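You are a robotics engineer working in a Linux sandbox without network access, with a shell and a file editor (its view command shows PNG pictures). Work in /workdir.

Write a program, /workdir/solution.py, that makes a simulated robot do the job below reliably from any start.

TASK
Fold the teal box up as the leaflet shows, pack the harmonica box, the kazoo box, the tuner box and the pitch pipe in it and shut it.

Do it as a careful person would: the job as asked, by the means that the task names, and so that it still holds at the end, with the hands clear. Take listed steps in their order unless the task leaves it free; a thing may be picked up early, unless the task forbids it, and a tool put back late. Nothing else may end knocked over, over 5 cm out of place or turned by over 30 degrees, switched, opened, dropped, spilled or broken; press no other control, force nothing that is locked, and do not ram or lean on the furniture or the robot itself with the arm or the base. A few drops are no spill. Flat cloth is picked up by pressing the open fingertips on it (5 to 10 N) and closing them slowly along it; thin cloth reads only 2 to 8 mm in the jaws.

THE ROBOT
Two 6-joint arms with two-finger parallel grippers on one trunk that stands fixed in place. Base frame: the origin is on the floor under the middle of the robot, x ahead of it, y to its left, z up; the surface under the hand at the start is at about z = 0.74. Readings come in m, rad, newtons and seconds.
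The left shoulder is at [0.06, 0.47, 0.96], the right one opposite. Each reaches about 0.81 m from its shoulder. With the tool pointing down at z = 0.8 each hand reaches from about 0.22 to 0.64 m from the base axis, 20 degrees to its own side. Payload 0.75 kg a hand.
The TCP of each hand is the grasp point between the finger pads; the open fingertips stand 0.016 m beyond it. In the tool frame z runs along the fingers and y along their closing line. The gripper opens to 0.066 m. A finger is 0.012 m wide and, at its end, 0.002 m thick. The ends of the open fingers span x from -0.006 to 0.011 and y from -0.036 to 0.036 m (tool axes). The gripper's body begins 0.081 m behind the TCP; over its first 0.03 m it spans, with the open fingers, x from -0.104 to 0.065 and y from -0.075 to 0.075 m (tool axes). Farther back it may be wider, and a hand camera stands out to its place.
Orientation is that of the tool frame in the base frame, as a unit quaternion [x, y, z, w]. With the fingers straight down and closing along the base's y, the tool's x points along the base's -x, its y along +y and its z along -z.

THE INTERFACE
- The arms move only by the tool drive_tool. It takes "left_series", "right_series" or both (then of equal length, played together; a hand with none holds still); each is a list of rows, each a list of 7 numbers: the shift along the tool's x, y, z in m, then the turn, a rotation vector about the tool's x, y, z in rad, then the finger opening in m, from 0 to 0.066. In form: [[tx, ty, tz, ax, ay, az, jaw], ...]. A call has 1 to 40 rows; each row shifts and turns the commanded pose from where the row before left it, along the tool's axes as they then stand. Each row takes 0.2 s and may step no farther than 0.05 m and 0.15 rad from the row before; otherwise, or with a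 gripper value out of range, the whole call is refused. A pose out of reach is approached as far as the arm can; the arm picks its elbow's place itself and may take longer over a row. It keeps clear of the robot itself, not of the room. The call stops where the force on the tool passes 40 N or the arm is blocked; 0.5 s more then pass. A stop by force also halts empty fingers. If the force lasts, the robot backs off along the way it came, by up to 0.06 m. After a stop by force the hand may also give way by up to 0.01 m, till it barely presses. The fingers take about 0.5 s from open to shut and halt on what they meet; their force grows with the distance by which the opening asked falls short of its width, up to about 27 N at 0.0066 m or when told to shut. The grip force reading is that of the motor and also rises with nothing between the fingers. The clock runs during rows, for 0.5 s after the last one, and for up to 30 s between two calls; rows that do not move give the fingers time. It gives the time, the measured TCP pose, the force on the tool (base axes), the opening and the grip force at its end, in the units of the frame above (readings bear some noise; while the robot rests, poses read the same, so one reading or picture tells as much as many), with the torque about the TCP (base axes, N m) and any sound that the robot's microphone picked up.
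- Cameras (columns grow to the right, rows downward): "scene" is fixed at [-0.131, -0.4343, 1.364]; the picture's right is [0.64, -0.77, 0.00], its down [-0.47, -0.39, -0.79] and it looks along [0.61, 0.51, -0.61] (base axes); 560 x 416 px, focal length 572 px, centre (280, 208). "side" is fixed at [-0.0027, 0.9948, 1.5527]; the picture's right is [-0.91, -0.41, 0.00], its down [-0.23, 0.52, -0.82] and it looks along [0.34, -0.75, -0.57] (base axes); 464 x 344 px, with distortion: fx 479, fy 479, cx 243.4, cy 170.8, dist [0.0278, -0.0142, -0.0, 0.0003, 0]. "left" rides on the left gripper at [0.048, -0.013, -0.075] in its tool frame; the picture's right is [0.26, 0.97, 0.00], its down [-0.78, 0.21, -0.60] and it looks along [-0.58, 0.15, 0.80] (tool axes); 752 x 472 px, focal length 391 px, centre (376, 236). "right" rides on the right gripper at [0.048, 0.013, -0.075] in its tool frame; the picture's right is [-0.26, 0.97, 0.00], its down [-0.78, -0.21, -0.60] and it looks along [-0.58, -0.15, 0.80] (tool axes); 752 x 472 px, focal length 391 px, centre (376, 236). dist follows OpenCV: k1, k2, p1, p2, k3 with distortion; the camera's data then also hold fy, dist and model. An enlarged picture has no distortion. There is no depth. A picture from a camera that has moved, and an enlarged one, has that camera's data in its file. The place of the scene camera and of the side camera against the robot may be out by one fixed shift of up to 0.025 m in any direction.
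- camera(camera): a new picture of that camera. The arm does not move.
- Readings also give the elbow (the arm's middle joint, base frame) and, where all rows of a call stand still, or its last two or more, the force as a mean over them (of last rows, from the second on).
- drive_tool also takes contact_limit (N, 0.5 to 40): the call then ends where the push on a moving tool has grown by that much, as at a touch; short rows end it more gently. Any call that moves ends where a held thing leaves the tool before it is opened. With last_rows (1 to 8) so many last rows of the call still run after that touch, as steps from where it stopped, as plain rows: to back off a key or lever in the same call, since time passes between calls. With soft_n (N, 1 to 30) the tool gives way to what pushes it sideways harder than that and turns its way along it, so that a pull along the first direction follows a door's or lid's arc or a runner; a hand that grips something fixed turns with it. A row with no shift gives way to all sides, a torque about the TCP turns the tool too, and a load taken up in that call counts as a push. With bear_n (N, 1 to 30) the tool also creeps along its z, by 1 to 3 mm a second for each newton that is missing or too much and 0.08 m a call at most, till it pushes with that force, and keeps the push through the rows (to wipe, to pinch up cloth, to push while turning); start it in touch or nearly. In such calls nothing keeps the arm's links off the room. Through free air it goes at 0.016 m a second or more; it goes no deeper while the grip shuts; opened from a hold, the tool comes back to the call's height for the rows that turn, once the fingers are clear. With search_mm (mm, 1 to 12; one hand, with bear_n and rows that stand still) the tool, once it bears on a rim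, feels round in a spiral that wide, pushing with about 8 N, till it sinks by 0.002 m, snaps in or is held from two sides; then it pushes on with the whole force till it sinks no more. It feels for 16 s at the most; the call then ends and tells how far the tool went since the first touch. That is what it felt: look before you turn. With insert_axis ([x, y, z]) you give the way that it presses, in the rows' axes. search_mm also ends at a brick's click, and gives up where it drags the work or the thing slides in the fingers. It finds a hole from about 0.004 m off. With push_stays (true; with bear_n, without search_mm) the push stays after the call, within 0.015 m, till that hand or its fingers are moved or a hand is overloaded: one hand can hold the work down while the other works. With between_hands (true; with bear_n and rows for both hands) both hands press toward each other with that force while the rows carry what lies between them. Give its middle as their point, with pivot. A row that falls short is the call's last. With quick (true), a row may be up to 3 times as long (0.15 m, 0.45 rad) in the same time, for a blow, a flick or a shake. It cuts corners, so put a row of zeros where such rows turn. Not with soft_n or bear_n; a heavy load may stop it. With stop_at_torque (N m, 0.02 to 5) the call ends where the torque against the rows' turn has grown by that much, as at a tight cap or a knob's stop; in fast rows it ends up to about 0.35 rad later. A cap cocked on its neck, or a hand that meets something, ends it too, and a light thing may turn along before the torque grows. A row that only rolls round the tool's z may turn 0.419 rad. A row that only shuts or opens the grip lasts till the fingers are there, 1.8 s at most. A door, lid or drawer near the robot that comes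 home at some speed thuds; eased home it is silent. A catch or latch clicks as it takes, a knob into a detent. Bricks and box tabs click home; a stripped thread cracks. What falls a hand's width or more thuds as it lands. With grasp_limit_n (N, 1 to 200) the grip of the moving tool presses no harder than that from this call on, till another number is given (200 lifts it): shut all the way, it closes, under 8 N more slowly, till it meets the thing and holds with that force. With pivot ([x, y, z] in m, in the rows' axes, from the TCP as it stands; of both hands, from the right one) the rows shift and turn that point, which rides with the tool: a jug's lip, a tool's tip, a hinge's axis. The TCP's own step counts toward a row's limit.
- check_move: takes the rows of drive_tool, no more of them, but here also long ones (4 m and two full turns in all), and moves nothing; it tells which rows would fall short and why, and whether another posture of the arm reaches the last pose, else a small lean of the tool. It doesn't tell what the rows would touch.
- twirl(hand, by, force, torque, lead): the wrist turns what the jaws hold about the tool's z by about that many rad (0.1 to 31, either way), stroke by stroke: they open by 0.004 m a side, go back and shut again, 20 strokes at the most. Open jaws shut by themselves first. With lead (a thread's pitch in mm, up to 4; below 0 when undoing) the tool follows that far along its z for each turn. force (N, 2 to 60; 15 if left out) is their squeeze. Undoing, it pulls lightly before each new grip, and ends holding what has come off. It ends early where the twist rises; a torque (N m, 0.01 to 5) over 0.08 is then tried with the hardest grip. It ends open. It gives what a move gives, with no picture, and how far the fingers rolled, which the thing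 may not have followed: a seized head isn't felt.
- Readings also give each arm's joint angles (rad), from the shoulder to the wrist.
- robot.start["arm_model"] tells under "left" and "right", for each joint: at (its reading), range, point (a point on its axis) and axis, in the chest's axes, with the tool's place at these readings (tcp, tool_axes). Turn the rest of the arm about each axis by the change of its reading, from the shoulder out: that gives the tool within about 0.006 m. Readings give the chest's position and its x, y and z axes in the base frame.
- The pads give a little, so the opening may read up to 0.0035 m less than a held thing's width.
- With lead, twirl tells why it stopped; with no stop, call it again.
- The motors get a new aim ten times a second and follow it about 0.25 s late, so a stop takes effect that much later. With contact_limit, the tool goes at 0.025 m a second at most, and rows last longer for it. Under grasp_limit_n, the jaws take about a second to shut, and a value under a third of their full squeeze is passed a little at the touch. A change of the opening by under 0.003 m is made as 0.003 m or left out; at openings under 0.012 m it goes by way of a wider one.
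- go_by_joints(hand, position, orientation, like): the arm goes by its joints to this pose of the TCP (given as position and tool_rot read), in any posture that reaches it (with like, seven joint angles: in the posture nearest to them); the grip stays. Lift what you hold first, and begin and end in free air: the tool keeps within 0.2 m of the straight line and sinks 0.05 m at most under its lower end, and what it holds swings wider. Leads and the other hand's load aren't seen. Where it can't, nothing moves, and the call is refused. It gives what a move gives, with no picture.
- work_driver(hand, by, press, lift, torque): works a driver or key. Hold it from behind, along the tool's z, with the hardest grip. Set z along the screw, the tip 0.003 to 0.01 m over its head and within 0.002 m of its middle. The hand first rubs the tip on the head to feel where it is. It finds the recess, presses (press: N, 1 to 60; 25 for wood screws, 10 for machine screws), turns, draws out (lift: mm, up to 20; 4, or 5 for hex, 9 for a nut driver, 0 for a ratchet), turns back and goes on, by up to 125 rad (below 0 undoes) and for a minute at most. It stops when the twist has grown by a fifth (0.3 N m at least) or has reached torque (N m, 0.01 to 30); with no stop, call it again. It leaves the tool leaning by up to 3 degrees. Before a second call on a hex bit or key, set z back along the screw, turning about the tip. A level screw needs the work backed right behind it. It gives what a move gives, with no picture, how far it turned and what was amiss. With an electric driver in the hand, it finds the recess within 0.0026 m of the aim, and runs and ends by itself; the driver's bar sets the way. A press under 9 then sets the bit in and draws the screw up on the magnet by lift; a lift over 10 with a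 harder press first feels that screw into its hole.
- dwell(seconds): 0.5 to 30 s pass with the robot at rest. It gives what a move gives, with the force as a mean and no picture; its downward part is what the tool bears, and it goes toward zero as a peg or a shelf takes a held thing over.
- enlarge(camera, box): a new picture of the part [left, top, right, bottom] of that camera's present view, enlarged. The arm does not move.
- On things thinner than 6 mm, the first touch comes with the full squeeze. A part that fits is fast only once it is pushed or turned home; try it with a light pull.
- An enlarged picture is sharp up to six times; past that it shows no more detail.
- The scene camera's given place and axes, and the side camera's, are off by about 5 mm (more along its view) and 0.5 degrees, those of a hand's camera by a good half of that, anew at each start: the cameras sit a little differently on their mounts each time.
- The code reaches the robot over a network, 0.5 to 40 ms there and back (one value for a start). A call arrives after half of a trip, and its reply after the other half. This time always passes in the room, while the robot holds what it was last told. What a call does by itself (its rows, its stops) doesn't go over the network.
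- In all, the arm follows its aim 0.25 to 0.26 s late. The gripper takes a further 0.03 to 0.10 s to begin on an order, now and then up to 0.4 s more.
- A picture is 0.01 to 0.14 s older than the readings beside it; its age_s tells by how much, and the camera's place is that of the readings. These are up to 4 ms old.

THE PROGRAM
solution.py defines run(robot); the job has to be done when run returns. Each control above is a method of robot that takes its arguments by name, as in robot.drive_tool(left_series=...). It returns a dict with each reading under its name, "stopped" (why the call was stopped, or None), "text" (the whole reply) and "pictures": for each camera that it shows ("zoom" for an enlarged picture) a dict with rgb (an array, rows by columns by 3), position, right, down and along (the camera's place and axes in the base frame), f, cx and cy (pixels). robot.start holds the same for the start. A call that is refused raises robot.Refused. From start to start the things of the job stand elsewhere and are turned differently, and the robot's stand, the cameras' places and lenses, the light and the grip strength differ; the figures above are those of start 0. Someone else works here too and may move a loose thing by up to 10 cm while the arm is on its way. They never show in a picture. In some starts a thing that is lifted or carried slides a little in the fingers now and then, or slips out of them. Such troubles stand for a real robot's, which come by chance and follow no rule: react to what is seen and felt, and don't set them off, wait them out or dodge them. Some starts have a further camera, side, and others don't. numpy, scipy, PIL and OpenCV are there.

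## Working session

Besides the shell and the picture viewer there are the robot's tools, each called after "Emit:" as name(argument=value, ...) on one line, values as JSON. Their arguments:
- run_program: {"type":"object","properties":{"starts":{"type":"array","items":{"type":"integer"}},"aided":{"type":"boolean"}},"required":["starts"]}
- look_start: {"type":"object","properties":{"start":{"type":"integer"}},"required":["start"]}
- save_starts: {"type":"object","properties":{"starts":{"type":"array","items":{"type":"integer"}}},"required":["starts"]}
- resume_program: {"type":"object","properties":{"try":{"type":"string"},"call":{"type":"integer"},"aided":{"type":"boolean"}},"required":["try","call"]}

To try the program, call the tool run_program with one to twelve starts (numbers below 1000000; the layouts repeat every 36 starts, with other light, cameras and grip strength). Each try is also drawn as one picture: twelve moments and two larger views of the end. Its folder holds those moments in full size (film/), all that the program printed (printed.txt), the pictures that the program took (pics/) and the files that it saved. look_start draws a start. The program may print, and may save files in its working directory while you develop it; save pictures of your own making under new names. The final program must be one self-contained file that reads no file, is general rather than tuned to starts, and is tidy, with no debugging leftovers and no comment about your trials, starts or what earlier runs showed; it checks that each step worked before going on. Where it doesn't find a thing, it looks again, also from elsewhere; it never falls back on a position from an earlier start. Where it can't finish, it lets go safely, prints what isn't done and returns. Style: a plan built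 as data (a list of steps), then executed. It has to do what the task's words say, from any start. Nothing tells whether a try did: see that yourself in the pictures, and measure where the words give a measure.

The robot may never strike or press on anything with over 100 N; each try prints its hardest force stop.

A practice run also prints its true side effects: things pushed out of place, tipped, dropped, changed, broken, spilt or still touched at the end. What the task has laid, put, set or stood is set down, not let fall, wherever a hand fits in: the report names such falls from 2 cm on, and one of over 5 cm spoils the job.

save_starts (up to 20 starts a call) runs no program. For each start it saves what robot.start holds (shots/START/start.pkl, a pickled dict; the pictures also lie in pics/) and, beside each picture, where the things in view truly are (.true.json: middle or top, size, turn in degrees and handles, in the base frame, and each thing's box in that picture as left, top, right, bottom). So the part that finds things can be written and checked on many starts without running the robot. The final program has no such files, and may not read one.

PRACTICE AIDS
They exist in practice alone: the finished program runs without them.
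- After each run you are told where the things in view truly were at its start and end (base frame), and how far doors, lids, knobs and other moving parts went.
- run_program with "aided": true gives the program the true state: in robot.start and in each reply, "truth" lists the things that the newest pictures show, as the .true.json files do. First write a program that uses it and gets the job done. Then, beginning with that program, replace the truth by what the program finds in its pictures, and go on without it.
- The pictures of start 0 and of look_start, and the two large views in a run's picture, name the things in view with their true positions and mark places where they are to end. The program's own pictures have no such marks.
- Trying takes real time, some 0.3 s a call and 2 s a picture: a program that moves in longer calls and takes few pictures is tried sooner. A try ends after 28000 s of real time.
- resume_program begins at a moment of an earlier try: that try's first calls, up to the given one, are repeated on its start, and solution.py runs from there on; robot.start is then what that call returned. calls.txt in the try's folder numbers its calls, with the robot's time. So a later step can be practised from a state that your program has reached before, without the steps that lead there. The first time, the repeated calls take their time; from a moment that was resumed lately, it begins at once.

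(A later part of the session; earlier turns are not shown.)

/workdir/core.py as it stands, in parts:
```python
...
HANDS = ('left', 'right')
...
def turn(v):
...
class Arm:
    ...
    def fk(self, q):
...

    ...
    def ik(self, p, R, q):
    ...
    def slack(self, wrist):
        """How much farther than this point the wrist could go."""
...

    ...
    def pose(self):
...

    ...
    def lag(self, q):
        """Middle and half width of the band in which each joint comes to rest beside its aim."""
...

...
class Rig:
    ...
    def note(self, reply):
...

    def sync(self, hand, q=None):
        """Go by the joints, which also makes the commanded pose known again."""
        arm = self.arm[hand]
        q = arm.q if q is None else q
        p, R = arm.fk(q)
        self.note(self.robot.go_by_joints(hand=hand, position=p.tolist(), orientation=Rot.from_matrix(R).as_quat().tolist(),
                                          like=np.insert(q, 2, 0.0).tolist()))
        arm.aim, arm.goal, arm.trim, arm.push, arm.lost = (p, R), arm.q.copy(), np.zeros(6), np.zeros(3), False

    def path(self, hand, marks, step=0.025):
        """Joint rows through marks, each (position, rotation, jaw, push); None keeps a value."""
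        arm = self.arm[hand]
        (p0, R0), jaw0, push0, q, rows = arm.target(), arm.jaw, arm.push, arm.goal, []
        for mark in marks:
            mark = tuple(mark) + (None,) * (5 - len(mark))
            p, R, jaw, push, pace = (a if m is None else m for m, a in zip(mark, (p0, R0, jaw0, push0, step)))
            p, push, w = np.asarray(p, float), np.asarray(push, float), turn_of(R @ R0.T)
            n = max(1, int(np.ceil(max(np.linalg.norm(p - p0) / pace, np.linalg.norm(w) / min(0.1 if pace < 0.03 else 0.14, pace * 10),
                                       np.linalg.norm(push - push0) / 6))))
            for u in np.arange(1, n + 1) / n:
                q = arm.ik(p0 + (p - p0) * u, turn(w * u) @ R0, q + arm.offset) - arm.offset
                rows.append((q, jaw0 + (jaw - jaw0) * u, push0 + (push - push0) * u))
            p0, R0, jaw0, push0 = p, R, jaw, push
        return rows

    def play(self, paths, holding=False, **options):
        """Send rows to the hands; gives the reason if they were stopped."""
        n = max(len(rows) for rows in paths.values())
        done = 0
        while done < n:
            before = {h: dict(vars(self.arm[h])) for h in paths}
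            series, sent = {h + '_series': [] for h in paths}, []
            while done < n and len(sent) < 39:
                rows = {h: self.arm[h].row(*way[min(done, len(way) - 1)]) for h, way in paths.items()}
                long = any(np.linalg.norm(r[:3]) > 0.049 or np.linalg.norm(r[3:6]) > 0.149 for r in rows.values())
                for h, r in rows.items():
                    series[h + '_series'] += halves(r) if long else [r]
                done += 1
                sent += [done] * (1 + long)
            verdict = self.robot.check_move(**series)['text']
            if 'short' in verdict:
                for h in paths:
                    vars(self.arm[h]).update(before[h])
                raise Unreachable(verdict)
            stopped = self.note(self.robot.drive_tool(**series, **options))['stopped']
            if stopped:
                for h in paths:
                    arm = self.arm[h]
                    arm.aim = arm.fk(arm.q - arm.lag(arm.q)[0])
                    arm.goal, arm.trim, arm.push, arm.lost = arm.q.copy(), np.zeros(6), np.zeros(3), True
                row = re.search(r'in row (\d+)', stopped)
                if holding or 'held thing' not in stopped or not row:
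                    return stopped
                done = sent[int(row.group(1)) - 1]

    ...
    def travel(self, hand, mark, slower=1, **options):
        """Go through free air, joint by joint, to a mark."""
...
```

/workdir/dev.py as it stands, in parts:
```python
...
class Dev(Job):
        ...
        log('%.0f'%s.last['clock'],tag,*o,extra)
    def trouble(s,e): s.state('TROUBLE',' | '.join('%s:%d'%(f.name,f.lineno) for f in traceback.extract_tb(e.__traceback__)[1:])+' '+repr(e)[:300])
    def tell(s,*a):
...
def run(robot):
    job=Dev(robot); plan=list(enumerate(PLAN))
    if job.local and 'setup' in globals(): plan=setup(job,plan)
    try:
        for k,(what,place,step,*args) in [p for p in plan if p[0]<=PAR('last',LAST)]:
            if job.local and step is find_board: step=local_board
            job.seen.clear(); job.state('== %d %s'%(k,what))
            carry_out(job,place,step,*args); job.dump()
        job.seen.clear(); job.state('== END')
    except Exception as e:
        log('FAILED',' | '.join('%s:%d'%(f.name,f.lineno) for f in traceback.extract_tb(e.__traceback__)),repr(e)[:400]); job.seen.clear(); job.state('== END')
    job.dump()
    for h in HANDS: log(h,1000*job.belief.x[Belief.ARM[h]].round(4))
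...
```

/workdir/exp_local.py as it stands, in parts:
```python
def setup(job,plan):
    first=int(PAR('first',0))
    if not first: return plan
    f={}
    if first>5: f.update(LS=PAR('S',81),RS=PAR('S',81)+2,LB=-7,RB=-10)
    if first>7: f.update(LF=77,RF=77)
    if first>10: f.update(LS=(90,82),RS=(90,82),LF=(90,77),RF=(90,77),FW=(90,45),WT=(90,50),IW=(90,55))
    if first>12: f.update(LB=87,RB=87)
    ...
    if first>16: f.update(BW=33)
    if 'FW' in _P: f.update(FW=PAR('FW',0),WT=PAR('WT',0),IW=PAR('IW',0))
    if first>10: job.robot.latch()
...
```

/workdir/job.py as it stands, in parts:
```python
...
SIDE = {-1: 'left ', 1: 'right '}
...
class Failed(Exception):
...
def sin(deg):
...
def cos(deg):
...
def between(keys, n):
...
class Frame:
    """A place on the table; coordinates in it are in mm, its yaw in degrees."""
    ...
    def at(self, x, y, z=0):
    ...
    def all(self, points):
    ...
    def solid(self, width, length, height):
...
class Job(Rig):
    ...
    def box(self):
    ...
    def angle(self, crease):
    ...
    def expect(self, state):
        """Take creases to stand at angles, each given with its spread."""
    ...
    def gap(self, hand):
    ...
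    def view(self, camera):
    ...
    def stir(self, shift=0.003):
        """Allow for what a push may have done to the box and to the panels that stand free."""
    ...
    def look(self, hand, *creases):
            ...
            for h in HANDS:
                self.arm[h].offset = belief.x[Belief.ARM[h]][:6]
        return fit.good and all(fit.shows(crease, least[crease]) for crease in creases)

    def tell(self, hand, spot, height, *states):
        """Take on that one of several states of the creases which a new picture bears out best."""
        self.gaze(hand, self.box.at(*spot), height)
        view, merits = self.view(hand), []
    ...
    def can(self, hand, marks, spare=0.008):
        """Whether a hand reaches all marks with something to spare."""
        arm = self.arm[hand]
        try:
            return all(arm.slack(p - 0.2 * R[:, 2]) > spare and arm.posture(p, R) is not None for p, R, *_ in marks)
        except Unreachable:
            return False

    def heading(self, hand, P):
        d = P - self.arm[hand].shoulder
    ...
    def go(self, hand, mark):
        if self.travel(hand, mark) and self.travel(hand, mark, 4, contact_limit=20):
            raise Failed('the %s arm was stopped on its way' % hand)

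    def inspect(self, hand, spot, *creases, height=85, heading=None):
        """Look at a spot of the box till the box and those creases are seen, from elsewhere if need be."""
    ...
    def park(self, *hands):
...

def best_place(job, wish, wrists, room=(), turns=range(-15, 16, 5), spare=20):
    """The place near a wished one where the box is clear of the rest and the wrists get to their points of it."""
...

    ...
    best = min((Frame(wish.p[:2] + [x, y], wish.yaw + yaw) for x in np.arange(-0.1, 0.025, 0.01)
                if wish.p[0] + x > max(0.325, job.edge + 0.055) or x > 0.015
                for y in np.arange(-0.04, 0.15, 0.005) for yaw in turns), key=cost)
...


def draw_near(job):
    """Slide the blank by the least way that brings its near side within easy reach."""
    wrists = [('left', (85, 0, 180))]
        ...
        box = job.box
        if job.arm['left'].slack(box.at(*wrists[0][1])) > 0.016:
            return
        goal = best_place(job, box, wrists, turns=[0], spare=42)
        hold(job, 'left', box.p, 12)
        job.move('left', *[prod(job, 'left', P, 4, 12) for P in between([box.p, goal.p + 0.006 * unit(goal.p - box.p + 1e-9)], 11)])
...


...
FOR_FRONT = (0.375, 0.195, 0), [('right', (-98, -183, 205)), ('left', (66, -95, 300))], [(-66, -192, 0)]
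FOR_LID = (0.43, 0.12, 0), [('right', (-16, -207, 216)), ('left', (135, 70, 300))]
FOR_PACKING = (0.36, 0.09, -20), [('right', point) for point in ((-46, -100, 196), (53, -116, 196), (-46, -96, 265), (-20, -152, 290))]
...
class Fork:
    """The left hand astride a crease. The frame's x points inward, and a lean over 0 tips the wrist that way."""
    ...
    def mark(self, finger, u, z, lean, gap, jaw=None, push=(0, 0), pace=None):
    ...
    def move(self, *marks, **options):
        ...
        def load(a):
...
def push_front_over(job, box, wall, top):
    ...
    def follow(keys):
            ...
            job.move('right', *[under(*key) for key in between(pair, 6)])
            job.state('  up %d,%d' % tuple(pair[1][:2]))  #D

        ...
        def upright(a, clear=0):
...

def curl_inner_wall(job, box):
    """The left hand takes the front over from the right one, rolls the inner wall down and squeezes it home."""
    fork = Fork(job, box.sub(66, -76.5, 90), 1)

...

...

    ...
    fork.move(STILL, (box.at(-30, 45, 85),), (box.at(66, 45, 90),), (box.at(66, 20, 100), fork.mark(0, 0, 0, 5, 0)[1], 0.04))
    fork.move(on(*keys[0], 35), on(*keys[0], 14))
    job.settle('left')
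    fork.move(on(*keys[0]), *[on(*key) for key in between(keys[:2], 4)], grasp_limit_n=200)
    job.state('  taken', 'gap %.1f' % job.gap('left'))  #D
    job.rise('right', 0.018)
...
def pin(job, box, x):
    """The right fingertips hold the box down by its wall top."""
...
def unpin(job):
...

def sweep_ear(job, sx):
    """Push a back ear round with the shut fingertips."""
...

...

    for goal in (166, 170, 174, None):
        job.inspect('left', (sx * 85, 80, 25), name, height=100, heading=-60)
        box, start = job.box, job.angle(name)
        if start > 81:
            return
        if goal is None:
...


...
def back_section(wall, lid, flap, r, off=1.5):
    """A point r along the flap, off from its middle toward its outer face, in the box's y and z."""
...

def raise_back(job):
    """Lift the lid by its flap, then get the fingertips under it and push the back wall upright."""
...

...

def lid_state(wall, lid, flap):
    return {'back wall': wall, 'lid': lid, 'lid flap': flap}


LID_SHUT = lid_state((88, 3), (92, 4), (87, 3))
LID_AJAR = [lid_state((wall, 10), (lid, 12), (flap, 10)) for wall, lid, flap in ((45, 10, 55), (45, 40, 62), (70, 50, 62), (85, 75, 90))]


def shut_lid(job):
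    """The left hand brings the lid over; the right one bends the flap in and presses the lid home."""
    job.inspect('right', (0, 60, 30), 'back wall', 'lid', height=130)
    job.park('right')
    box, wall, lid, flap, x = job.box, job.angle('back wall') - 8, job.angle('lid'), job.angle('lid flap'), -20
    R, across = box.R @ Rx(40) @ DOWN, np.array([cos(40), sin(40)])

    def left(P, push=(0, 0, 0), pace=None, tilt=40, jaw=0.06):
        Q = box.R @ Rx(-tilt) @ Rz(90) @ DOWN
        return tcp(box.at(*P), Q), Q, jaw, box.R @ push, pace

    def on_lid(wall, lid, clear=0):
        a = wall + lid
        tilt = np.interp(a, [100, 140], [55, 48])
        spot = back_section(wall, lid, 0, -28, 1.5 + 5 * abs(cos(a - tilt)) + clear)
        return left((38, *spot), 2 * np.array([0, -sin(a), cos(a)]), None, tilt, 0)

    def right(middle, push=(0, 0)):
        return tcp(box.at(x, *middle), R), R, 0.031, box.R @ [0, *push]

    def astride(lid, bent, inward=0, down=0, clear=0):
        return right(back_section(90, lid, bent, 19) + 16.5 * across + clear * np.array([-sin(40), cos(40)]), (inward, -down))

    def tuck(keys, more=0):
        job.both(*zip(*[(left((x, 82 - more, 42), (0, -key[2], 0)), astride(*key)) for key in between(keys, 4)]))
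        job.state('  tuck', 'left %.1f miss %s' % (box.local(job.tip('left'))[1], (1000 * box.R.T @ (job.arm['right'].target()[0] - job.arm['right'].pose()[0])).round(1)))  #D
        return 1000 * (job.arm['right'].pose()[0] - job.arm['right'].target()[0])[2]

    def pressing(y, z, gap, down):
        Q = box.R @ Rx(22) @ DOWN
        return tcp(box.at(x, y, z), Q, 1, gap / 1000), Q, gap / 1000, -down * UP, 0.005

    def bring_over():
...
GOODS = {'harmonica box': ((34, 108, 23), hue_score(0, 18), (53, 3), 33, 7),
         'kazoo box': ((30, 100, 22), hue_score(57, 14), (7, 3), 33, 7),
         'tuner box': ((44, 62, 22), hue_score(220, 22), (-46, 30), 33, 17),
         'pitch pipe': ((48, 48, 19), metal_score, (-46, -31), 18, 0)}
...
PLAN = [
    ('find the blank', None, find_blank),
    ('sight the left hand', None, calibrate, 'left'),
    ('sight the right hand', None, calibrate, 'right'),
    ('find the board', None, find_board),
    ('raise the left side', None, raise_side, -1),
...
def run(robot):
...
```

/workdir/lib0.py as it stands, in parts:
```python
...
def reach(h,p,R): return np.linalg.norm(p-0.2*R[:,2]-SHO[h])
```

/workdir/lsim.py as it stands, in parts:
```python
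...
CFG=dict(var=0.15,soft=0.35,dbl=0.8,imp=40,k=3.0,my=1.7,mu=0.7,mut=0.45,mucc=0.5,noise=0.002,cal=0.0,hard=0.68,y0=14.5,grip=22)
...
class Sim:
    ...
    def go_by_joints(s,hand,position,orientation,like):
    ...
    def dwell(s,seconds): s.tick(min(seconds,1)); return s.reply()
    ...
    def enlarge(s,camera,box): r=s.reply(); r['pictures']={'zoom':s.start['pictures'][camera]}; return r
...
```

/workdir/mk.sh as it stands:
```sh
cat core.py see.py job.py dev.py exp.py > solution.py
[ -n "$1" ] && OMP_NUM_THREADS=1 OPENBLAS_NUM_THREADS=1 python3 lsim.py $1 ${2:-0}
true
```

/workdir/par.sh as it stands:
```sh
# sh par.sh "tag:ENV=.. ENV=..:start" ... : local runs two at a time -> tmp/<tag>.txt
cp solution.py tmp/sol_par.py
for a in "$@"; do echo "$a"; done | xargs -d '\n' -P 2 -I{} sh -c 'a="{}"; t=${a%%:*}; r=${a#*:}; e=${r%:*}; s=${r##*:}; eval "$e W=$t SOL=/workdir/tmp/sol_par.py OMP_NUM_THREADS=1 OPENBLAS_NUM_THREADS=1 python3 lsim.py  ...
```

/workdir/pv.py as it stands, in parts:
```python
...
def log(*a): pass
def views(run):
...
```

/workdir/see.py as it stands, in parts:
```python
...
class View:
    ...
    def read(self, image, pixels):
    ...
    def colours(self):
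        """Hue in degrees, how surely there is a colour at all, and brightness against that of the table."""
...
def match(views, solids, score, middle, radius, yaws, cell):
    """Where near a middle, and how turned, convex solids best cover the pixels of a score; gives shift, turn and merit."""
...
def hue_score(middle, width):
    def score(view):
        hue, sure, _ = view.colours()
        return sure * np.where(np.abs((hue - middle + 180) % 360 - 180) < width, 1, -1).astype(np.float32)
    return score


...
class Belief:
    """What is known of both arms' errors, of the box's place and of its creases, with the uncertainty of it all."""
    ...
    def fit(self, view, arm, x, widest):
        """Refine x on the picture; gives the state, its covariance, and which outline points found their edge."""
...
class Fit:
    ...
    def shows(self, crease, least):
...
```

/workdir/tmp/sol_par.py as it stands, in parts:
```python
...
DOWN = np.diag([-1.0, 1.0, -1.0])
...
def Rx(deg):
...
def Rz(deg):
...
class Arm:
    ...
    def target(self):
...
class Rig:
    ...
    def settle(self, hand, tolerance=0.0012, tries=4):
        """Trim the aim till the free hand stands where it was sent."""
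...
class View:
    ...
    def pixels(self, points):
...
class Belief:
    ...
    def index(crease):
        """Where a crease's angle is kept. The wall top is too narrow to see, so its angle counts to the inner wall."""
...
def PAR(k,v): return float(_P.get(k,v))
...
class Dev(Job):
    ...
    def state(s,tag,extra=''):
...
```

View /workdir/tmp/m.png

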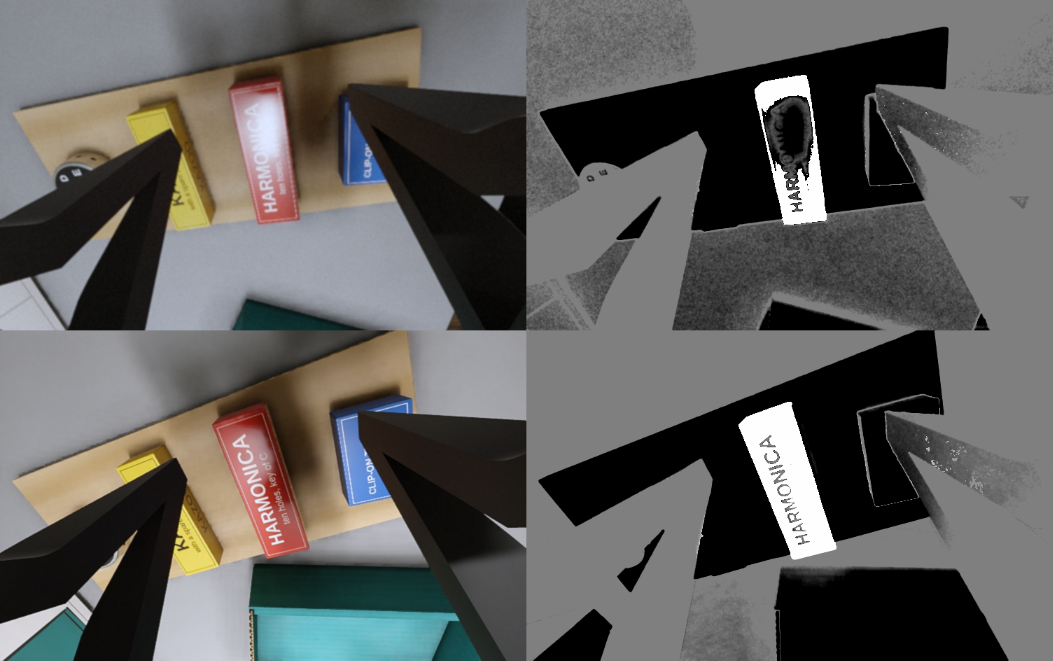

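```bash
cd /workdir
python3 - <<'E'
import re
def sub(f,a,b):
    s=open(f).read(); assert s.count(a)==1,(f,a,s.count(a)); open(f,'w').write(s.replace(a,b))
sub('core.py','''            for u in np.arange(1, n + 1) / n:
                q = arm.ik(p0 + (p - p0) * u, turn(w * u) @ R0, q + arm.offset) - arm.offset
                rows.append((q, jaw0 + (jaw - jaw0) * u, push0 + (push - push0) * u))
''','''            for k in range(n):
                swing = np.abs(arm.ik(p0 + (p - p0) * (k + 1) / n, turn(w * (k + 1) / n) @ R0, q + arm.offset) - arm.offset - q).max()
                for u in np.linspace(k, k + 1, 2 + int(swing / 0.22))[1:] / n:
                    q = arm.ik(p0 + (p - p0) * u, turn(w * u) @ R0, q + arm.offset) - arm.offset
                    rows.append((q, jaw0 + (jaw - jaw0) * u, push0 + (push - push0) * u))
''')
sub('core.py','''                for h in paths:
                    arm = self.arm[h]
                    arm.aim = arm.fk(arm.q - arm.lag(arm.q)[0])
''','''                for arm in (self.arm[h] for h in HANDS if h in paths or h + ' hand' in stopped):
                    arm.aim = arm.fk(arm.q - arm.lag(arm.q)[0])
''')
sub('core.py','''    def sync(self, hand, q=None):
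        """Go by the joints, which also makes the commanded pose known again."""
        arm = self.arm[hand]
        q = arm.q if q is None else q
        p, R = arm.fk(q)
        self.note(self.robot.go_by_joints(hand=hand, position=p.tolist(), orientation=Rot.from_matrix(R).as_quat().tolist(),
                                          like=np.insert(q, 2, 0.0).tolist()))
''','''    def sync(self, hand):
        """Go by the joints to where the hand is, which makes the commanded pose known again."""
        arm = self.arm[hand]
        p, R = arm.fk(arm.q)
        try:
            self.note(self.robot.go_by_joints(hand=hand, position=p.tolist(), orientation=Rot.from_matrix(R).as_quat().tolist(),
                                              like=np.insert(arm.q, 2, 0.0).tolist()))
        except self.robot.Refused:
            arm.goal, arm.lost = arm.q.copy(), True
            return
''')
sub('job.py','''        if self.travel(hand, mark) and self.travel(hand, mark, 4, contact_limit=20):
            raise Failed('the %s arm was stopped on its way' % hand)
''','''        arm = self.arm[hand]
        if self.travel(hand, mark) or np.linalg.norm(arm.pose()[0] - mark[0]) > 0.015:
            log('    astray', hand, 1000 * (arm.pose()[0] - mark[0]))  #D
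            arm.lost = True
            if self.travel(hand, mark, 4, contact_limit=20):
                raise Failed('the %s arm was stopped on its way' % hand)
''')
sub('job.py','''                self.arm[h].offset = belief.x[Belief.ARM[h]][:6]
        return fit.good and all(fit.shows(crease, least[crease]) for crease in creases)
''','''                self.arm[h].offset = belief.x[Belief.ARM[h]][:6]
        unseen = [crease for crease in creases if not (fit.good and fit.shows(crease, least[crease]))]
        for crease in unseen:
            belief.expect(crease, np.radians(self.angle(crease)), 0.2)
        return fit.good and not unseen
''')
sub('job.py','''def best_place(job, wish, wrists, room=(), turns=range(-15, 16, 5), spare=20):''','''def best_place(job, wish, wrists, room=(), turns=range(-15, 16, 5), spare=20, nearest=0.325):''')
sub('job.py','''max(0.325, job.edge + 0.055)''','''max(nearest, job.edge + 0.055)''')
sub('job.py','''    """Slide the blank by the least way that brings its near side within easy reach."""''','''    """Slide the blank by the least way that brings its near side within easy reach and clear of the robot's trunk."""''')
sub('job.py','''        if job.arm['left'].slack(box.at(*wrists[0][1])) > 0.016:
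            return
        goal = best_place(job, box, wrists, turns=[0], spare=42)
''','''        nearest = 0.203 + 0.187 * cos(box.yaw) + 0.022 * abs(sin(box.yaw))
        if job.arm['left'].slack(box.at(*wrists[0][1])) > 0.016 and box.p[0] > nearest:
            return
        wish = Frame((max(box.p[0], nearest + 0.013), box.p[1]), box.yaw)
        goal = best_place(job, wish, wrists, turns=[0], spare=42, nearest=nearest + 0.012)
''')
sub('job.py','FOR_LID = (0.43, 0.12, 0)','FOR_LID = (0.43, 0.12, 4)')
sub('job.py','''    for goal in (166, 170, 174, None):''','''    for goal in (173, 176, 179, None):''')
sub('job.py','''        if start > 81:
''','''        if start > (85.5 if goal else 84):
''')
sub('see.py','''        hue, sure, _ = view.colours()
        return sure * np.where(np.abs((hue - middle + 180) % 360 - 180) < width, 1, -1).astype(np.float32)
''','''        hue, sure, _ = view.colours()
        no_glare = np.clip(10 * (0.82 - view.rgb.min(2) / (view.rgb.max(2) + 1)), 0, 1)
        return np.float32(sure * np.where(np.abs((hue - middle + 180) % 360 - 180) < width, 1, -no_glare))
''')
E
cat > t4.py <<'E'
from pv import *
for run,n,name in(('048_start9',77,'harmonica box'),('048_start6',75,'harmonica box'),('048_start9',77,'kazoo box'),('048_start9',77,'tuner box')):
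    v=views(run)(n); T={t['name']:t for t in v.r['reply']['truth']}; t=T[name]; size,score=GOODS[name][:2]
    near=Frame(t['centre'],t['yaw']+90,0.748)
    print(run,name,match([v],[near.solid(*size)],score,near.at(0,0,size[2]),0.12,np.arange(-90,91,6),0.004),match([v],[near.solid(*size)],score,near.at(0,0,size[2]),0.012,np.arange(-9,10,1.5),0.001))
E
python3 t4.py
```

```text
048_start9 harmonica box (array([ 0.   , -0.004,  0.   ]), np.int64(0), np.float64(0.641579831716815)) (array([-0.001, -0.006,  0.   ]), np.float64(0.0), np.float64(0.5659870950220641))
048_start6 harmonica box (array([0., 0., 0.]), np.int64(0), np.float64(0.9305648803710938)) (array([-0.001,  0.   ,  0.   ]), np.float64(0.0), np.float64(0.8745848971022997))
048_start9 kazoo box (array([0.008, 0.   , 0.   ]), np.int64(0), np.float64(0.356104514581694)) (array([ 0.007, -0.003,  0.   ]), np.float64(-1.5), np.float64(0.2080199069575402))
048_start9 tuner box (array([ 0.   , -0.008,  0.   ]), np.int64(6), np.float64(0.43138469646928645)) (array([-0.001, -0.006,  0.   ]), np.float64(0.0), np.float64(0.24270889965176656))
```

```bash
cd /workdir; python3 - <<'E'
def sub(f,a,b):
    s=open(f).read(); assert s.count(a)==1,(f,a,s.count(a)); open(f,'w').write(s.replace(a,b))
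s=open('job.py').read()
a=s.index('def raise_back(job):'); b=s.index('def shut_lid(job):')
s=s[:a]+'''def lid_state(wall, lid, flap):
    return {'back wall': wall, 'lid': lid, 'lid flap': flap}


LID_SHUT = lid_state((88, 3), (92, 4), (87, 3))
LID_AJAR = [lid_state((wall, 10), (lid, 12), (flap, 10)) for wall, lid, flap in ((45, 10, 55), (45, 40, 62), (70, 50, 62), (85, 75, 90))]
BACK_OPEN = [{'back wall': (wall, 8), 'lid': (lid, 4 + lid / 5)} for wall, lid in ((32, 1), (22, 18), (8, 38), (2, 1))]


def raise_back(job):
    """Lift the lid by its flap, then get the fingertips under it and push the back wall upright."""
    job.inspect('left', (0, 230, 30), 'lid flap', height=130, heading=0)
    box, flap = job.box, job.angle('lid flap')
    fork, R = Fork(job, box.sub(0, 0, -90), -1), box.R @ Rx(-50) @ Rz(-90) @ DOWN

    def on(wall, lid, bent, gap, r=20):
        y, z = back_section(wall, lid, bent, r, 0)
        return fork.mark(0, -y, z, wall + lid + bent - 90, gap)

    def under(wall, radius, push=0):
        P = box.at(10, 76.5 + radius * cos(wall), 1.5 + radius * sin(wall))
        return P - R @ [-0.005, 0, 0.016], R, 0, box.R @ [0, -push * sin(wall), push * cos(wall)]

    def lift():
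        y, held = back_section(0, 0, flap, 22, 0)[0], max(flap, 58)
        job.go('left', fork.mark(0, -y, 90, -25, 50))
        fork.move(fork.mark(0, -y, 55, -25, 50))
        job.settle('left')
        fork.move(fork.mark(0, 3 - y, 22, -25, 50))
        fork.move(on(0, 0, held, 0), on(0, 0, held, 0), grasp_limit_n=200)
        keys = [(0, 0, held), (22, 8, flap), (62, 6, flap - 10), (24, 0, flap)]
        fork.move(*[on(*key, 0) for key in between(keys[:3], 6)], holding=True)
        job.state('  lifted', 'gap %.1f' % job.gap('left'))  #D
        fork.move(*[on(*key, 0) for key in between(keys[2:], 6)], on(24, 0, flap, 45), on(24, 0, flap, 45), on(24, 0, flap, 45, 70))
        job.state('  lowered')  #D

    pin(job, box, 10)
    if back_section(job.angle('back wall'), job.angle('lid'), 0, 0)[1] < 50:
        lift()
    job.go('left', under(32, 270))
    job.move('left', under(12, 215), under(12, 170))
    job.move('left', *[under(*key) for key in between([(12, 170, 0), (50, 170, 2), (96, 168, 2)], 6)])
    job.state('  upright')  #D
    job.move('left', *[under(*key) for key in between([(96, 168, 2), (30, 170, 0)], 8)], under(30, 240))
    job.park('left')
    unpin(job)
    job.stir()
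    job.tell('right', (0, 60, 30), 130, *BACK_OPEN)
    job.inspect('right', (0, 60, 30), 'back wall', 'lid', height=130)
    if job.angle('back wall') < 15:
        job.park('right')
        for sx in SIDE:
            sweep_ear(job, sx, 88)
        raise Failed('the back wall has not risen')


'''+s[b:]
open('job.py','w').write(s)
sub('job.py','def sweep_ear(job, sx):','def sweep_ear(job, sx, wanted=85.5):')
sub('job.py',"if start > (85.5 if goal else 84):","if start > (wanted if goal else 84):")
sub('exp.py',"    if 'FW' in _P:","    f.update({k:PAR(k,0) for k in('BW','LID','LB','RB') if k in _P})\n    if 'FW' in _P:")
E
cp exp.py exp_local.py; sh mk.sh; sh par.sh "a:PAR='first=16 last=16 LB=80 RB=81' BOX='(0.36,0.09,-20)' CFG='var=0':4" "b:PAR='first=16 last=22 BW=7 LID=35 skip=[17,18,19,20,21]' BOX='(0.36,0.09,-20)' CFG='var=0':4"; cut -c1-150 tmp/a.txt | grep -v "bears\|place"; cut -c1-150 tmp/b.txt | grep -v "bears\|place"
```

```text
   SOUND CLICK
board at [ 0.485 -0.146] -14.0 err [0. 0.] 0.0
17 == 16 raise the back wall box 359,90,-19 LS=90 RS=90 FW=88 LF=90 RF=90 LB=80 RB=81 WT=76 IW=94 FL=52 LW=91 RW=91 
21 look1 l 180/180 IW=91 | LS=90~0.1 sd5.1
25 look2 l 173/173 WT=79 IW=88 | FL=52~0.1 sd5.4
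39   lifted tilt1 BW=57 LB=87 RB=87 LID=10 FL=46 gap 1.9
43   lowered BW=23 LB=82 RB=83 LID=-0 FL=52 
52   upright BW=90 LB=90 RB=90 LID=9 
    tell [np.int64(169), np.int64(168), np.int64(172), np.int64(214)]
70 look4 r 151/151 box 360,92,-19 BW=41 LB=85 RB=85 LID=-0 | BW=41~1.0 LID=-0~1.2 sd3.0
70 == END box 360,92,-19 LS=89 RS=89 FW=88 BW=41 LF=90 RF=90 LB=85 RB=85 WT=81 IW=84 FL=52 LW=91 RW=91 
left [0. 0. 0. 0. 0. 0. 0. 0. 0. 0. 0. 0.]
right [0. 0. 0. 0. 0. 0. 0. 0. 0. 0. 0. 0.]
sim 70s real 6s
   SOUND CLICK
board at [ 0.485 -0.146] -14.0 err [0. 0.] 0.0
17 == 16 raise the back wall box 359,90,-19 LS=90 RS=90 FW=88 BW=6 LF=90 RF=90 LB=87 RB=87 WT=76 IW=94 LID=33 FL=52 LW=91 RW=91 
21 look1 l 179/179 IW=91 | LS=90~0.1 sd5.1
25 look2 l 175/175 WT=79 IW=88 | FL=52~0.1 sd5.4
41   upright BW=27 LB=109 RB=108 LID=84 
    tell [np.int64(177), np.int64(174), np.int64(163), np.int64(216)]
58 look4 r 161/161 BW=6 LB=87 RB=87 LID=39 | BW=6~1.1 LID=39~1.0 sd3.0
66 look5 l 199/199 | LB=87~0.5 sd3.0
79   swept LB=170 
89 look6 l 196/196 LB=94 | LB=94~0.6 sd3.1
92 look7 l 113/113 | RB=87~0.4 sd2.1
106   swept RB=169 
117 look8 l 109/109 RB=93 | RB=93~0.5 sd1.9
117 TROUBLE raise_back:1441 Failed('the back wall has not risen')
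126 look9 l 217/217 |  sd1.8
133 look10 l 176/176 | LS=89~0.2 sd1.5
137 look11 l 163/163 | FL=52~0.5 sd1.6
153   upright BW=20 LID=88 FL=55 
    tell [np.int64(180), np.int64(179), np.int64(176), np.int64(215)]
171 look13 r 182/182 BW=6 LID=41 FL=52 | BW=6~0.8 LID=41~0.8 sd2.8
178 look14 l 203/203 | LB=93~0.4 sd1.4
182 look15 l 110/110 | RB=92~0.3 sd1.5
182 TROUBLE raise_back:1441 Failed('the back wall has not risen')
191 look16 l 218/218 |  sd1.3
198 look17 l 179/179 | LS=89~0.2 sd1.2
202 look18 l 161/161 box 361,95,-20 | FL=52~0.5 sd1.6
221   upright box 370,94,-26 BW=20 LID=88 FL=56 
    tell [np.int64(185), np.int64(181), np.int64(176), np.int64(217)]
238 look20 r 165/165 BW=6 LID=42 FL=52 | BW=6~0.7 LID=42~0.9 sd2.8
246 look21 l 207/207 | LB=93~0.4 sd1.4
250 look22 l 111/111 | RB=92~0.3 sd1.3
250 TROUBLE raise_back:1441 Failed('the back wall has not risen')
259 look23 l 219/219 |  sd1.1
267 look24 l 171/171 | LS=89~0.2 sd1.0
278 look25 l 173/173 box 359,87,-20 | LS=89~0.3 sd1.0
282 look26 l 166/166 | FL=52~0.5 sd1.4
297   upright box 368,86,-26 BW=20 LID=88 FL=55 
    tell [np.int64(182), np.int64(178), np.int64(178), np.int64(213)]
315 look28 r 164/164 BW=6 LID=42 FL=52 | BW=6~0.7 LID=42~0.9 sd2.8
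322 look29 l 214/214 | LB=93~0.4 sd1.2
326 look30 l 112/112 | RB=92~0.3 sd1.1
326 TROUBLE raise_back:1441 Failed('the back wall has not risen')
FAILED run:1860 | carry_out:1761 Failed(Failed('the back wall has not risen'))
333 == END box 368,86,-26 LS=89 RS=89 FW=88 BW=6 LF=90 RF=90 LB=93 RB=92 WT=81 IW=84 LID=42 FL=52 LW=91 RW=91 
left [0. 0. 0. 0. 0. 0. 0. 0. 0. 0. 0. 0.]
right [0. 0. 0. 0. 0. 0. 0. 0. 0. 0. 0. 0.]
sim 333s real 29s
```

```bash
cd /workdir; cat > fr.sh <<'E'
# sh fr.sh "IW factors" START [extra CFG] : local front tests
a=""; for f in $1; do set -- "$1" "$2" "$3" "$4"; done
args=""; for f in $1; do args="$args
f$f:PAR='first=8 last=10 S=${4:-80}' BOX='(0.372,0.2,0)' CFG='IW=$f var=0 $3':$2"; done
echo "$args" | tail -n +2 | xargs -d '\n' sh par.sh
for f in $1; do echo "--$f: $(sed -n '/== 9/,$p' tmp/f$f.txt | grep -v "place\|bears\|look\|tell\|^left\|^right\|^sim" | sed 's/^[0-9]* *//; s/== 9 raise the front wall and roll the inner wall over//; s/== 10 press the tabs home/|/; s/ [LR]B=-*[0-9]*//g; s/TROUBLE.*Failed/TROUBLE/; s/STOP force \([0-9]*\).*/STOP/; s/^FAILED.*/FAILED/' | tr '\n' ';' | tr -s ' ' | sed 's/\(TROUBLE[^;]*\).*/\1/' | cut -c1-${CUT:-900})"; done
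E
sh fr.sh "1 0.9 0.85 0.78" 7
```

```text
--1:  box 372,206,0 LS=80 RS=82 LF=77 RF=77 WT=13 ;up 13,32 FW=11 WT=35 IW=11 ;up 42,31 FW=39 ;up 16,15 FW=15 WT=17 IW=2 ;up 41,31 FW=40 WT=33 IW=9 ;up 88,31 FW=90 LF=94 RF=94 WT=27 IW=6 ;up 87,55 LF=99 RF=100 WT=38 IW=10 ;up 84,84 LS=87 RS=87 FW=82 LF=95 RF=94 WT=82 ;taken LS=90 RS=90 FW=79 LF=89 RF=89 WT=94 gap 42.7;eased FW=82 WT=91 gap 40.2;down box 374,198,0 FW=89 WT=95 IW=62 z 12.4;curl gap 29.3;curl WT=66 IW=114 gap 8.4;| box 377,192,0 LS=89 RS=89 FW=89 LF=90 RF=90 WT=81 IW=98 ;== END box 377,192,0 LS=89 RS=89 FW=89 LF=90 RF=90 WT=84 IW=96 ;
--0.9:  box 371,211,0 LS=80 RS=82 LF=77 RF=77 IW=19 ;up 13,37 FW=11 WT=11 IW=43 ;up 42,36 FW=39 ;up 16,20 FW=16 WT=2 IW=25 ;up 41,36 FW=41 WT=11 IW=41 ;up 88,36 FW=91 LF=91 RF=91 WT=8 IW=35 ;up 87,55 LF=96 RF=97 WT=13 IW=44 ;up 84,84 FW=87 LF=89 RF=89 IW=87 ;taken WT=10 IW=99 gap 42.5;eased gap 40.4;down LS=85 RS=85 FW=90 WT=26 IW=120 z 20.1;curl gap 32.8;curl tilt1 WT=32 gap 27.9;curl box 374,190,0 tilt1 WT=35 IW=126 gap 21.6;curl box 373,193,0 LS=88 RS=88 WT=46 IW=131 gap 10.2;| box 233,384,-46 tilt11 LS=89 RS=89 FW=90 LF=90 RF=90 WT=52 IW=128 ;TROUBLE tilt11 seat_tabs:1329 | bear:819 | go:796 | travel:238 | posture:126 | ik:106 Unreachable('left arm: joint at its end [ 0.84 -0.07 2.5 -0. 0.72 4.75]')
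--0.85:  box 371,212,0 LS=80 RS=82 LF=77 RF=77 IW=20 ;up 14,39 FW=11 WT=10 IW=46 ;up 42,38 FW=38 ;up 16,22 FW=15 WT=2 IW=27 ;up 41,38 FW=40 WT=10 IW=44 ;up 88,38 FW=91 LF=91 RF=91 WT=7 IW=36 ;up 87,55 RF=94 WT=12 IW=47 ;up 84,84 FW=86 LF=89 RF=89 IW=89 ;taken WT=9 IW=100 gap 42.5;eased gap 40.3;down LS=85 RS=85 FW=90 WT=25 IW=122 z 17.9;curl gap 32.7;curl box 374,192,0 WT=22 IW=126 gap 30.1;curl box 375,188,0 tilt1 IW=130 gap 28.1;curl tilt1 WT=17 gap 28.1;curl tilt1 IW=133 gap 27.5;TROUBLE('the inner wall is not in its slots')
--0.78:  box 371,212,0 LS=80 RS=82 LF=77 RF=77 IW=22 ;up 14,40 FW=11 WT=10 IW=49 ;up 42,39 FW=37 ;up 16,23 FW=15 WT=2 IW=30 ;up 41,39 FW=39 WT=10 IW=49 ;up 88,39 FW=90 LF=91 RF=91 WT=7 IW=40 ;up 87,55 WT=11 IW=50 ;up 84,84 FW=86 LF=89 IW=92 ;taken IW=102 gap 42.5;eased WT=7 gap 40.3;down LS=86 RS=86 FW=90 WT=21 IW=127 z 13.5;curl gap 32.8;curl box 376,191,0 WT=9 IW=133 gap 32.0;curl box 376,186,0 tilt1 WT=5 IW=130 gap 36.2;curl box 376,190,0 FW=87 IW=125 gap 39.2;curl box 377,195,0 FW=82 WT=8 IW=114 gap 42.7;SOUND TOUCH inner wall 1/leftcam t136 [[0.45, 0.14, 0.77], [0.31, -0.28, 0.95]];TROUBLE('the inner wall is not in its slots')
```

```bash
cd /workdir; CUT=520 sh fr.sh "1.1 1 0.92 0.85" 7 "soft=0.05 dbl=0.85 my=1.45"
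```

```text
--1.1:  box 371,206,0 LS=80 RS=82 LF=77 RF=77 WT=14 ;up 13,32 FW=12 WT=35 IW=10 ;up 42,31 FW=40 ;up 16,15 FW=16 WT=17 IW=2 ;up 41,31 FW=41 WT=32 IW=8 ;up 88,31 FW=89 LF=93 RF=92 WT=29 ;up 87,55 LF=98 RF=98 WT=39 ;up 84,84 LS=85 RS=85 FW=84 LF=95 RF=94 WT=75 IW=12 ;taken LS=90 RS=90 FW=79 LF=90 RF=89 WT=92 gap 42.5;eased gap 40.7;down box 373,197,0 FW=89 WT=95 IW=61 z 13.3;curl gap 29.5;curl WT=71 IW=97 gap 17.1;curl box 377,190,0 WT=66 IW=106 gap 14.0;curl IW=113 gap 8.4;| box 377,191,0 LS=89 RS=89 FW=89 LF=90 RF=90 WT=83
--1:  box 371,206,0 LS=80 RS=82 LF=77 RF=77 WT=11 ;up 13,31 FW=12 WT=30 IW=15 ;up 42,30 FW=40 ;up 16,14 FW=16 WT=14 IW=4 ;up 41,30 FW=42 WT=28 IW=13 ;up 88,30 FW=89 LF=93 RF=92 WT=25 ;up 87,55 LF=98 RF=98 WT=35 ;up 84,84 LS=85 RS=85 FW=84 LF=94 RF=93 WT=72 IW=17 ;taken LS=89 RS=89 FW=80 LF=89 RF=89 WT=88 gap 42.5;eased gap 40.7;down box 373,198,0 FW=89 WT=94 IW=62 z 12.4;curl gap 29.4;curl WT=67 IW=113 gap 8.5;| box 377,192,0 LS=89 RS=89 FW=89 LF=90 RF=90 WT=81 IW=98 ;== END box 377,193,0 LS=89 RS=89 FW=89 LF=90 RF=90 W
--0.92:  box 371,210,0 LS=80 RS=82 LF=77 RF=77 IW=16 ;up 13,36 FW=12 WT=14 IW=39 ;up 42,35 FW=40 ;up 16,19 FW=17 WT=3 IW=21 ;up 41,35 FW=42 WT=12 IW=35 ;up 88,35 FW=90 LF=91 RF=91 IW=31 ;up 87,55 LF=94 RF=94 WT=18 IW=39 ;up 84,84 FW=84 LF=89 RF=89 WT=46 IW=50 ;taken LS=84 WT=53 gap 42.6;eased IW=53 gap 40.8;down box 373,198,0 LS=88 RS=88 FW=90 LF=92 RF=92 WT=68 IW=89 z 11.9;curl gap 29.2;curl box 375,201,0 tilt1 WT=62 IW=119 gap 8.3;TROUBLE('the inner wall is not in its slots')
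--0.85:  box 371,212,0 LS=80 RS=82 LF=77 RF=77 IW=19 ;up 14,37 FW=12 WT=12 IW=43 ;up 42,36 FW=40 ;up 16,20 FW=16 WT=2 IW=24 ;up 41,36 FW=41 WT=11 IW=40 ;up 88,36 FW=90 LF=91 RF=91 IW=35 ;up 87,55 WT=14 IW=45 ;up 84,84 FW=86 WT=18 IW=79 ;taken IW=89 gap 42.5;eased WT=15 IW=92 gap 40.7;down LS=85 RS=85 FW=89 WT=30 IW=117 z 19.3;curl gap 32.6;curl box 376,192,0 WT=40 gap 21.4;curl LS=88 RS=88 WT=56 IW=124 gap 8.6;TROUBLE('the inner wall is not in its slots')
```

```bash
cd /workdir; sed -n '/== 9/,/taken/p' runs/048_start7/log.txt | cut -c1-130 | head -8; cat > exp_resume.py <<'E'
def resume(robot):
    run,view,first=RESUME; S=run.split('start')[1]
    robot.start=pickle.load(open(f'/workdir/shots/{S}/start.pkl','rb'))
    job=Dev(robot); job.note(robot.dwell(seconds=0.5))
    r=pickle.load(open(f'/workdir/runs/{run}/rec.pkl','rb'))['rec'][view-1]
    job.belief.x,job.belief.P=r['x'].copy(),r['P'].astype(float)
    for h,a in job.arm.items():
        a.offset=job.belief.x[Belief.ARM[h]][:6]; a.jaw=a.jaw_sent=job.last[h+'_finger_gap']; job.sync(h)
    t=[t for f in __import__('glob').glob(f'/workdir/shots/{S}/pics/*.true.json') for t in __import__('json').load(open(f))['things'] if t['name']=='goods board'][0]
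    job.board=Frame(t['centre'],t['yaw']+90); job.edge=0.25
    return job,[p for p in enumerate(PLAN) if p[0]>=first]
E
python3 - <<'E'
def sub(f,a,b):
    s=open(f).read(); assert s.count(a)==1,(f,a,s.count(a)); open(f,'w').write(s.replace(a,b))
sub('dev.py',"    job=Dev(robot); plan=list(enumerate(PLAN))\n","    job,plan=resume(robot) if 'RESUME' in globals() else (Dev(robot),list(enumerate(PLAN)))\n")
sub('dev.py',"    def trouble(s,e):","""    def felt(s,h): a=s.arm[h]; return '%s F%s miss%s'%(h[0],np.round(s.box.R.T@s.last[h+'_ft_force']).astype(int),np.round(1000*s.box.R.T@(a.pose()[0]-a.target()[0])).astype(int))
    def snap(s):
        if 'RESUME' in globals():
            for c in s.gain:
                if c not in HANDS:
                    v=s.first[c]; u=v.pixels(s.box.at(0,-50,30))[0]; w=v.f*0.15/v.pixels(s.box.at(0,-50,30))[1]
                    s.note(s.robot.enlarge(camera=c,box=[int(max(0,u[0]-w)),int(max(0,u[1]-w*.75)),int(u[0]+w),int(u[1]+w*.75)]))
    def trouble(s,e):""")
sub('job.py',"job.state('  up %d,%d' % tuple(pair[1][:2]))  #D","job.state('  up %d,%d' % tuple(pair[1][:2]), job.felt('right'))  #D")
sub('job.py',"""    fork.move(on(*keys[0], 35), on(*keys[0], 14))
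    job.settle('left')
""","""    job.snap(), job.state('  freed', job.felt('right'))  #D
    fork.move(on(*keys[0], 35), on(*keys[0], 14))
    job.settle('left')
    job.snap(), job.state('  above', job.felt('right'))  #D
""")
sub('job.py',"""    job.state('  taken', 'gap %.1f' % job.gap('left'))  #D""","""    job.snap(), job.state('  taken', 'gap %.1f %s %s' % (job.gap('left'), job.felt('left'), job.felt('right')))  #D""")
sub('job.py',"""    curl_inner_wall(job, box)
    job.stir()""","""    job.snap()  #D
    curl_inner_wall(job, box)
    job.stir()""")
E
T=$(grep -m1 "== 9" runs/048_start7/log.txt | cut -d' ' -f1); grep -n " $T\.[0-9] s\| $((T-1))\.[0-9] s\| $((T+1))\.[0-9] s" runs/048_start7/calls.txt; ls shots/7/pics
```

```text
610 == 9 raise the front wall and roll the inner wall over box 369,202,0 LS=79 RS=85 LF=77 RF=76 LB=-3 RB=-12 WT=8 IW=12 
    place [0.375 0.195] 0 cost 0 slack [59, 58]
615 look52 l 103/104 | LS=79~0.3 sd0.6 err 5,-4,-1 
620 look53 l 158/179 | FW=0~0.3 IW=20~0.3 sd0.7 err 5,-4,-1 
629   bears left z 7.1 push 23 F [-3.  3. 29.]
640   up 14,38 FW=16 WT=22 IW=29 
642   up 42,37 RS=82 FW=41 
644   up 16,21 FW=17 WT=10 IW=14 
620:620 609.1 s drive_tool
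621:621 610.1 s dwell
622:622 610.1 s camera
623:623 610.4 s check_move
000_left.json
000_left.png
000_left.true.json
000_right.json
000_right.png
000_right.true.json
000_scene.json
000_scene.png
000_scene.true.json
000_side.json
000_side.png
000_side.true.json
```

```bash
cd /workdir; (cat exp_resume.py; echo "RESUME=('048_start7',52,9); LAST=10") > exp.py; sh mk.sh; python3 -c "import ast;ast.parse(open('solution.py').read())"
```

```text
(no output)
```

Emit:
resume_program(try="048_start7", call=622, aided=true)

```text
start 7: the program ran to its end; ended at 1047 s after 504 calls; force stops 2, the hardest at 48 N; side effects: none; picture: runs/049_start7/film.png
truly, at the start (base frame, m): teal box middle [0.395, 0.158, 0.741], turned -20.0 degrees; harmonica box middle [0.379, -0.142, 0.759], turned -110.0 degrees; teal box inside top [0.396, 0.159, 0.743], turned -20.0 degrees; kazoo box middle [0.448, -0.164, 0.759], turned -107.0 degrees; tuner box middle [0.308, -0.119, 0.759], turned -113.0 degrees; pitch pipe middle [0.522, -0.188, 0.757], turned -108.0 degrees; teal box front wall middle [0.36, 0.063, 0.741], turned to -0.0 degrees (shut 90.0, open 0.0); teal box left front ear middle [0.247, 0.104, 0.741], turned to -0.0 degrees (shut 90.0, open 0.0); teal box left side middle [0.282, 0.2, 0.741], turned to 0.0 degrees (shut 90.0, open 0.0); teal box wall top middle [0.351, 0.037, 0.741], turned to -0.0 degrees (shut 90.0, open 0.0); teal box inner wall middle [0.341, 0.012, 0.741], turned to 0.0 degrees (shut 90.0, open 0.0); goods board middle [0.417, -0.154, 0.744], turned -108.0 degrees; teal box back wall middle [0.43, 0.252, 0.741], turned to -0.0 degrees (shut 90.0, open 0.0); teal box left back ear middle [0.317, 0.294, 0.741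], turned to 0.0 degrees (shut 90.0, open 0.0); teal box right front ear middle [0.473, 0.02, 0.741], turned to -0.0 degrees (shut 90.0, open 0.0); teal box right side middle [0.508, 0.116, 0.741], turned to 0.0 degrees (shut 90.0, open 0.0)
truly, at the end (base frame, m): teal box middle [0.377, 0.231, 0.742], turned 0.0 degrees; harmonica box middle [0.379, -0.142, 0.759], turned -110.0 degrees; teal box inside top [0.377, 0.232, 0.743], turned 0.0 degrees; kazoo box middle [0.448, -0.164, 0.759], turned -107.0 degrees; tuner box middle [0.308, -0.119, 0.759], turned -113.0 degrees; pitch pipe middle [0.522, -0.188, 0.757], turned -108.0 degrees; teal box left back ear middle [0.273, 0.33, 0.764], turned to -2.4 degrees (shut 90.0, open 0.0); teal box left lid wing middle [0.265, 0.429, 0.742], turned to 0.2 degrees (shut 90.0, open 0.0); goods board middle [0.417, -0.154, 0.744], turned -108.0 degrees; teal box lid middle [0.376, 0.427, 0.741], turned to 0.0 degrees (shut 90.0, open 0.0); teal box lid flap middle [0.375, 0.518, 0.742], turned to 1.4 degrees (shut 90.0, open 0.0); teal box back wall middle [0.376, 0.332, 0.742], turned to -0.0 degrees (shut 90.0, open 0.0); teal box left side middle [0.275, 0.23, 0.765], turned to 75.7 degrees (shut 90.0, open 0.0); recorder foot joint middle [0.33, 0.63, 0.762], turned -90.0 degrees; teal box right back ear middle [0.485, 0.331, 0.763], turned to -12.1 degrees (shut 90.0, open 0.0); teal box right lid wing middle [0.486, 0.431, 0.742], turned to 0.3 degrees (shut 90.0, open 0.0)
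truly, parts that move: teal box front wall turns from 90 (shut) to 0 (open) degrees: -0 at the start, -3.4 to 93.2 on the way, 44.9 at the end; teal box left front ear turns from 90 (shut) to 0 (open) degrees: -0 at the start, -2.7 to 147.6 on the way, 76.9 at the end; teal box left side turns from 90 (shut) to 0 (open) degrees: 0 at the start, 0 to 138.1 on the way, 75.7 at the end; teal box wall top turns from 90 (shut) to 0 (open) degrees: -0 at the start, -0.1 to 88.3 on the way, 43.9 at the end; teal box inner wall turns from 90 (shut) to 0 (open) degrees: 0 at the start, 0 to 61.5 on the way, 37.3 at the end; teal box back wall turns from 90 (shut) to 0 (open) degrees: -0 at the start, -2.1 to 1.7 on the way, -0 at the end; teal box left back ear turns from 90 (shut) to 0 (open) degrees: 0 at the start, -2.9 to 0.1 on the way, -2.4 at the end; teal box right front ear turns from 90 (shut) to 0 (open) degrees: -0 at the start, -28.9 to 145.9 on the way, 71.5 at the end
```

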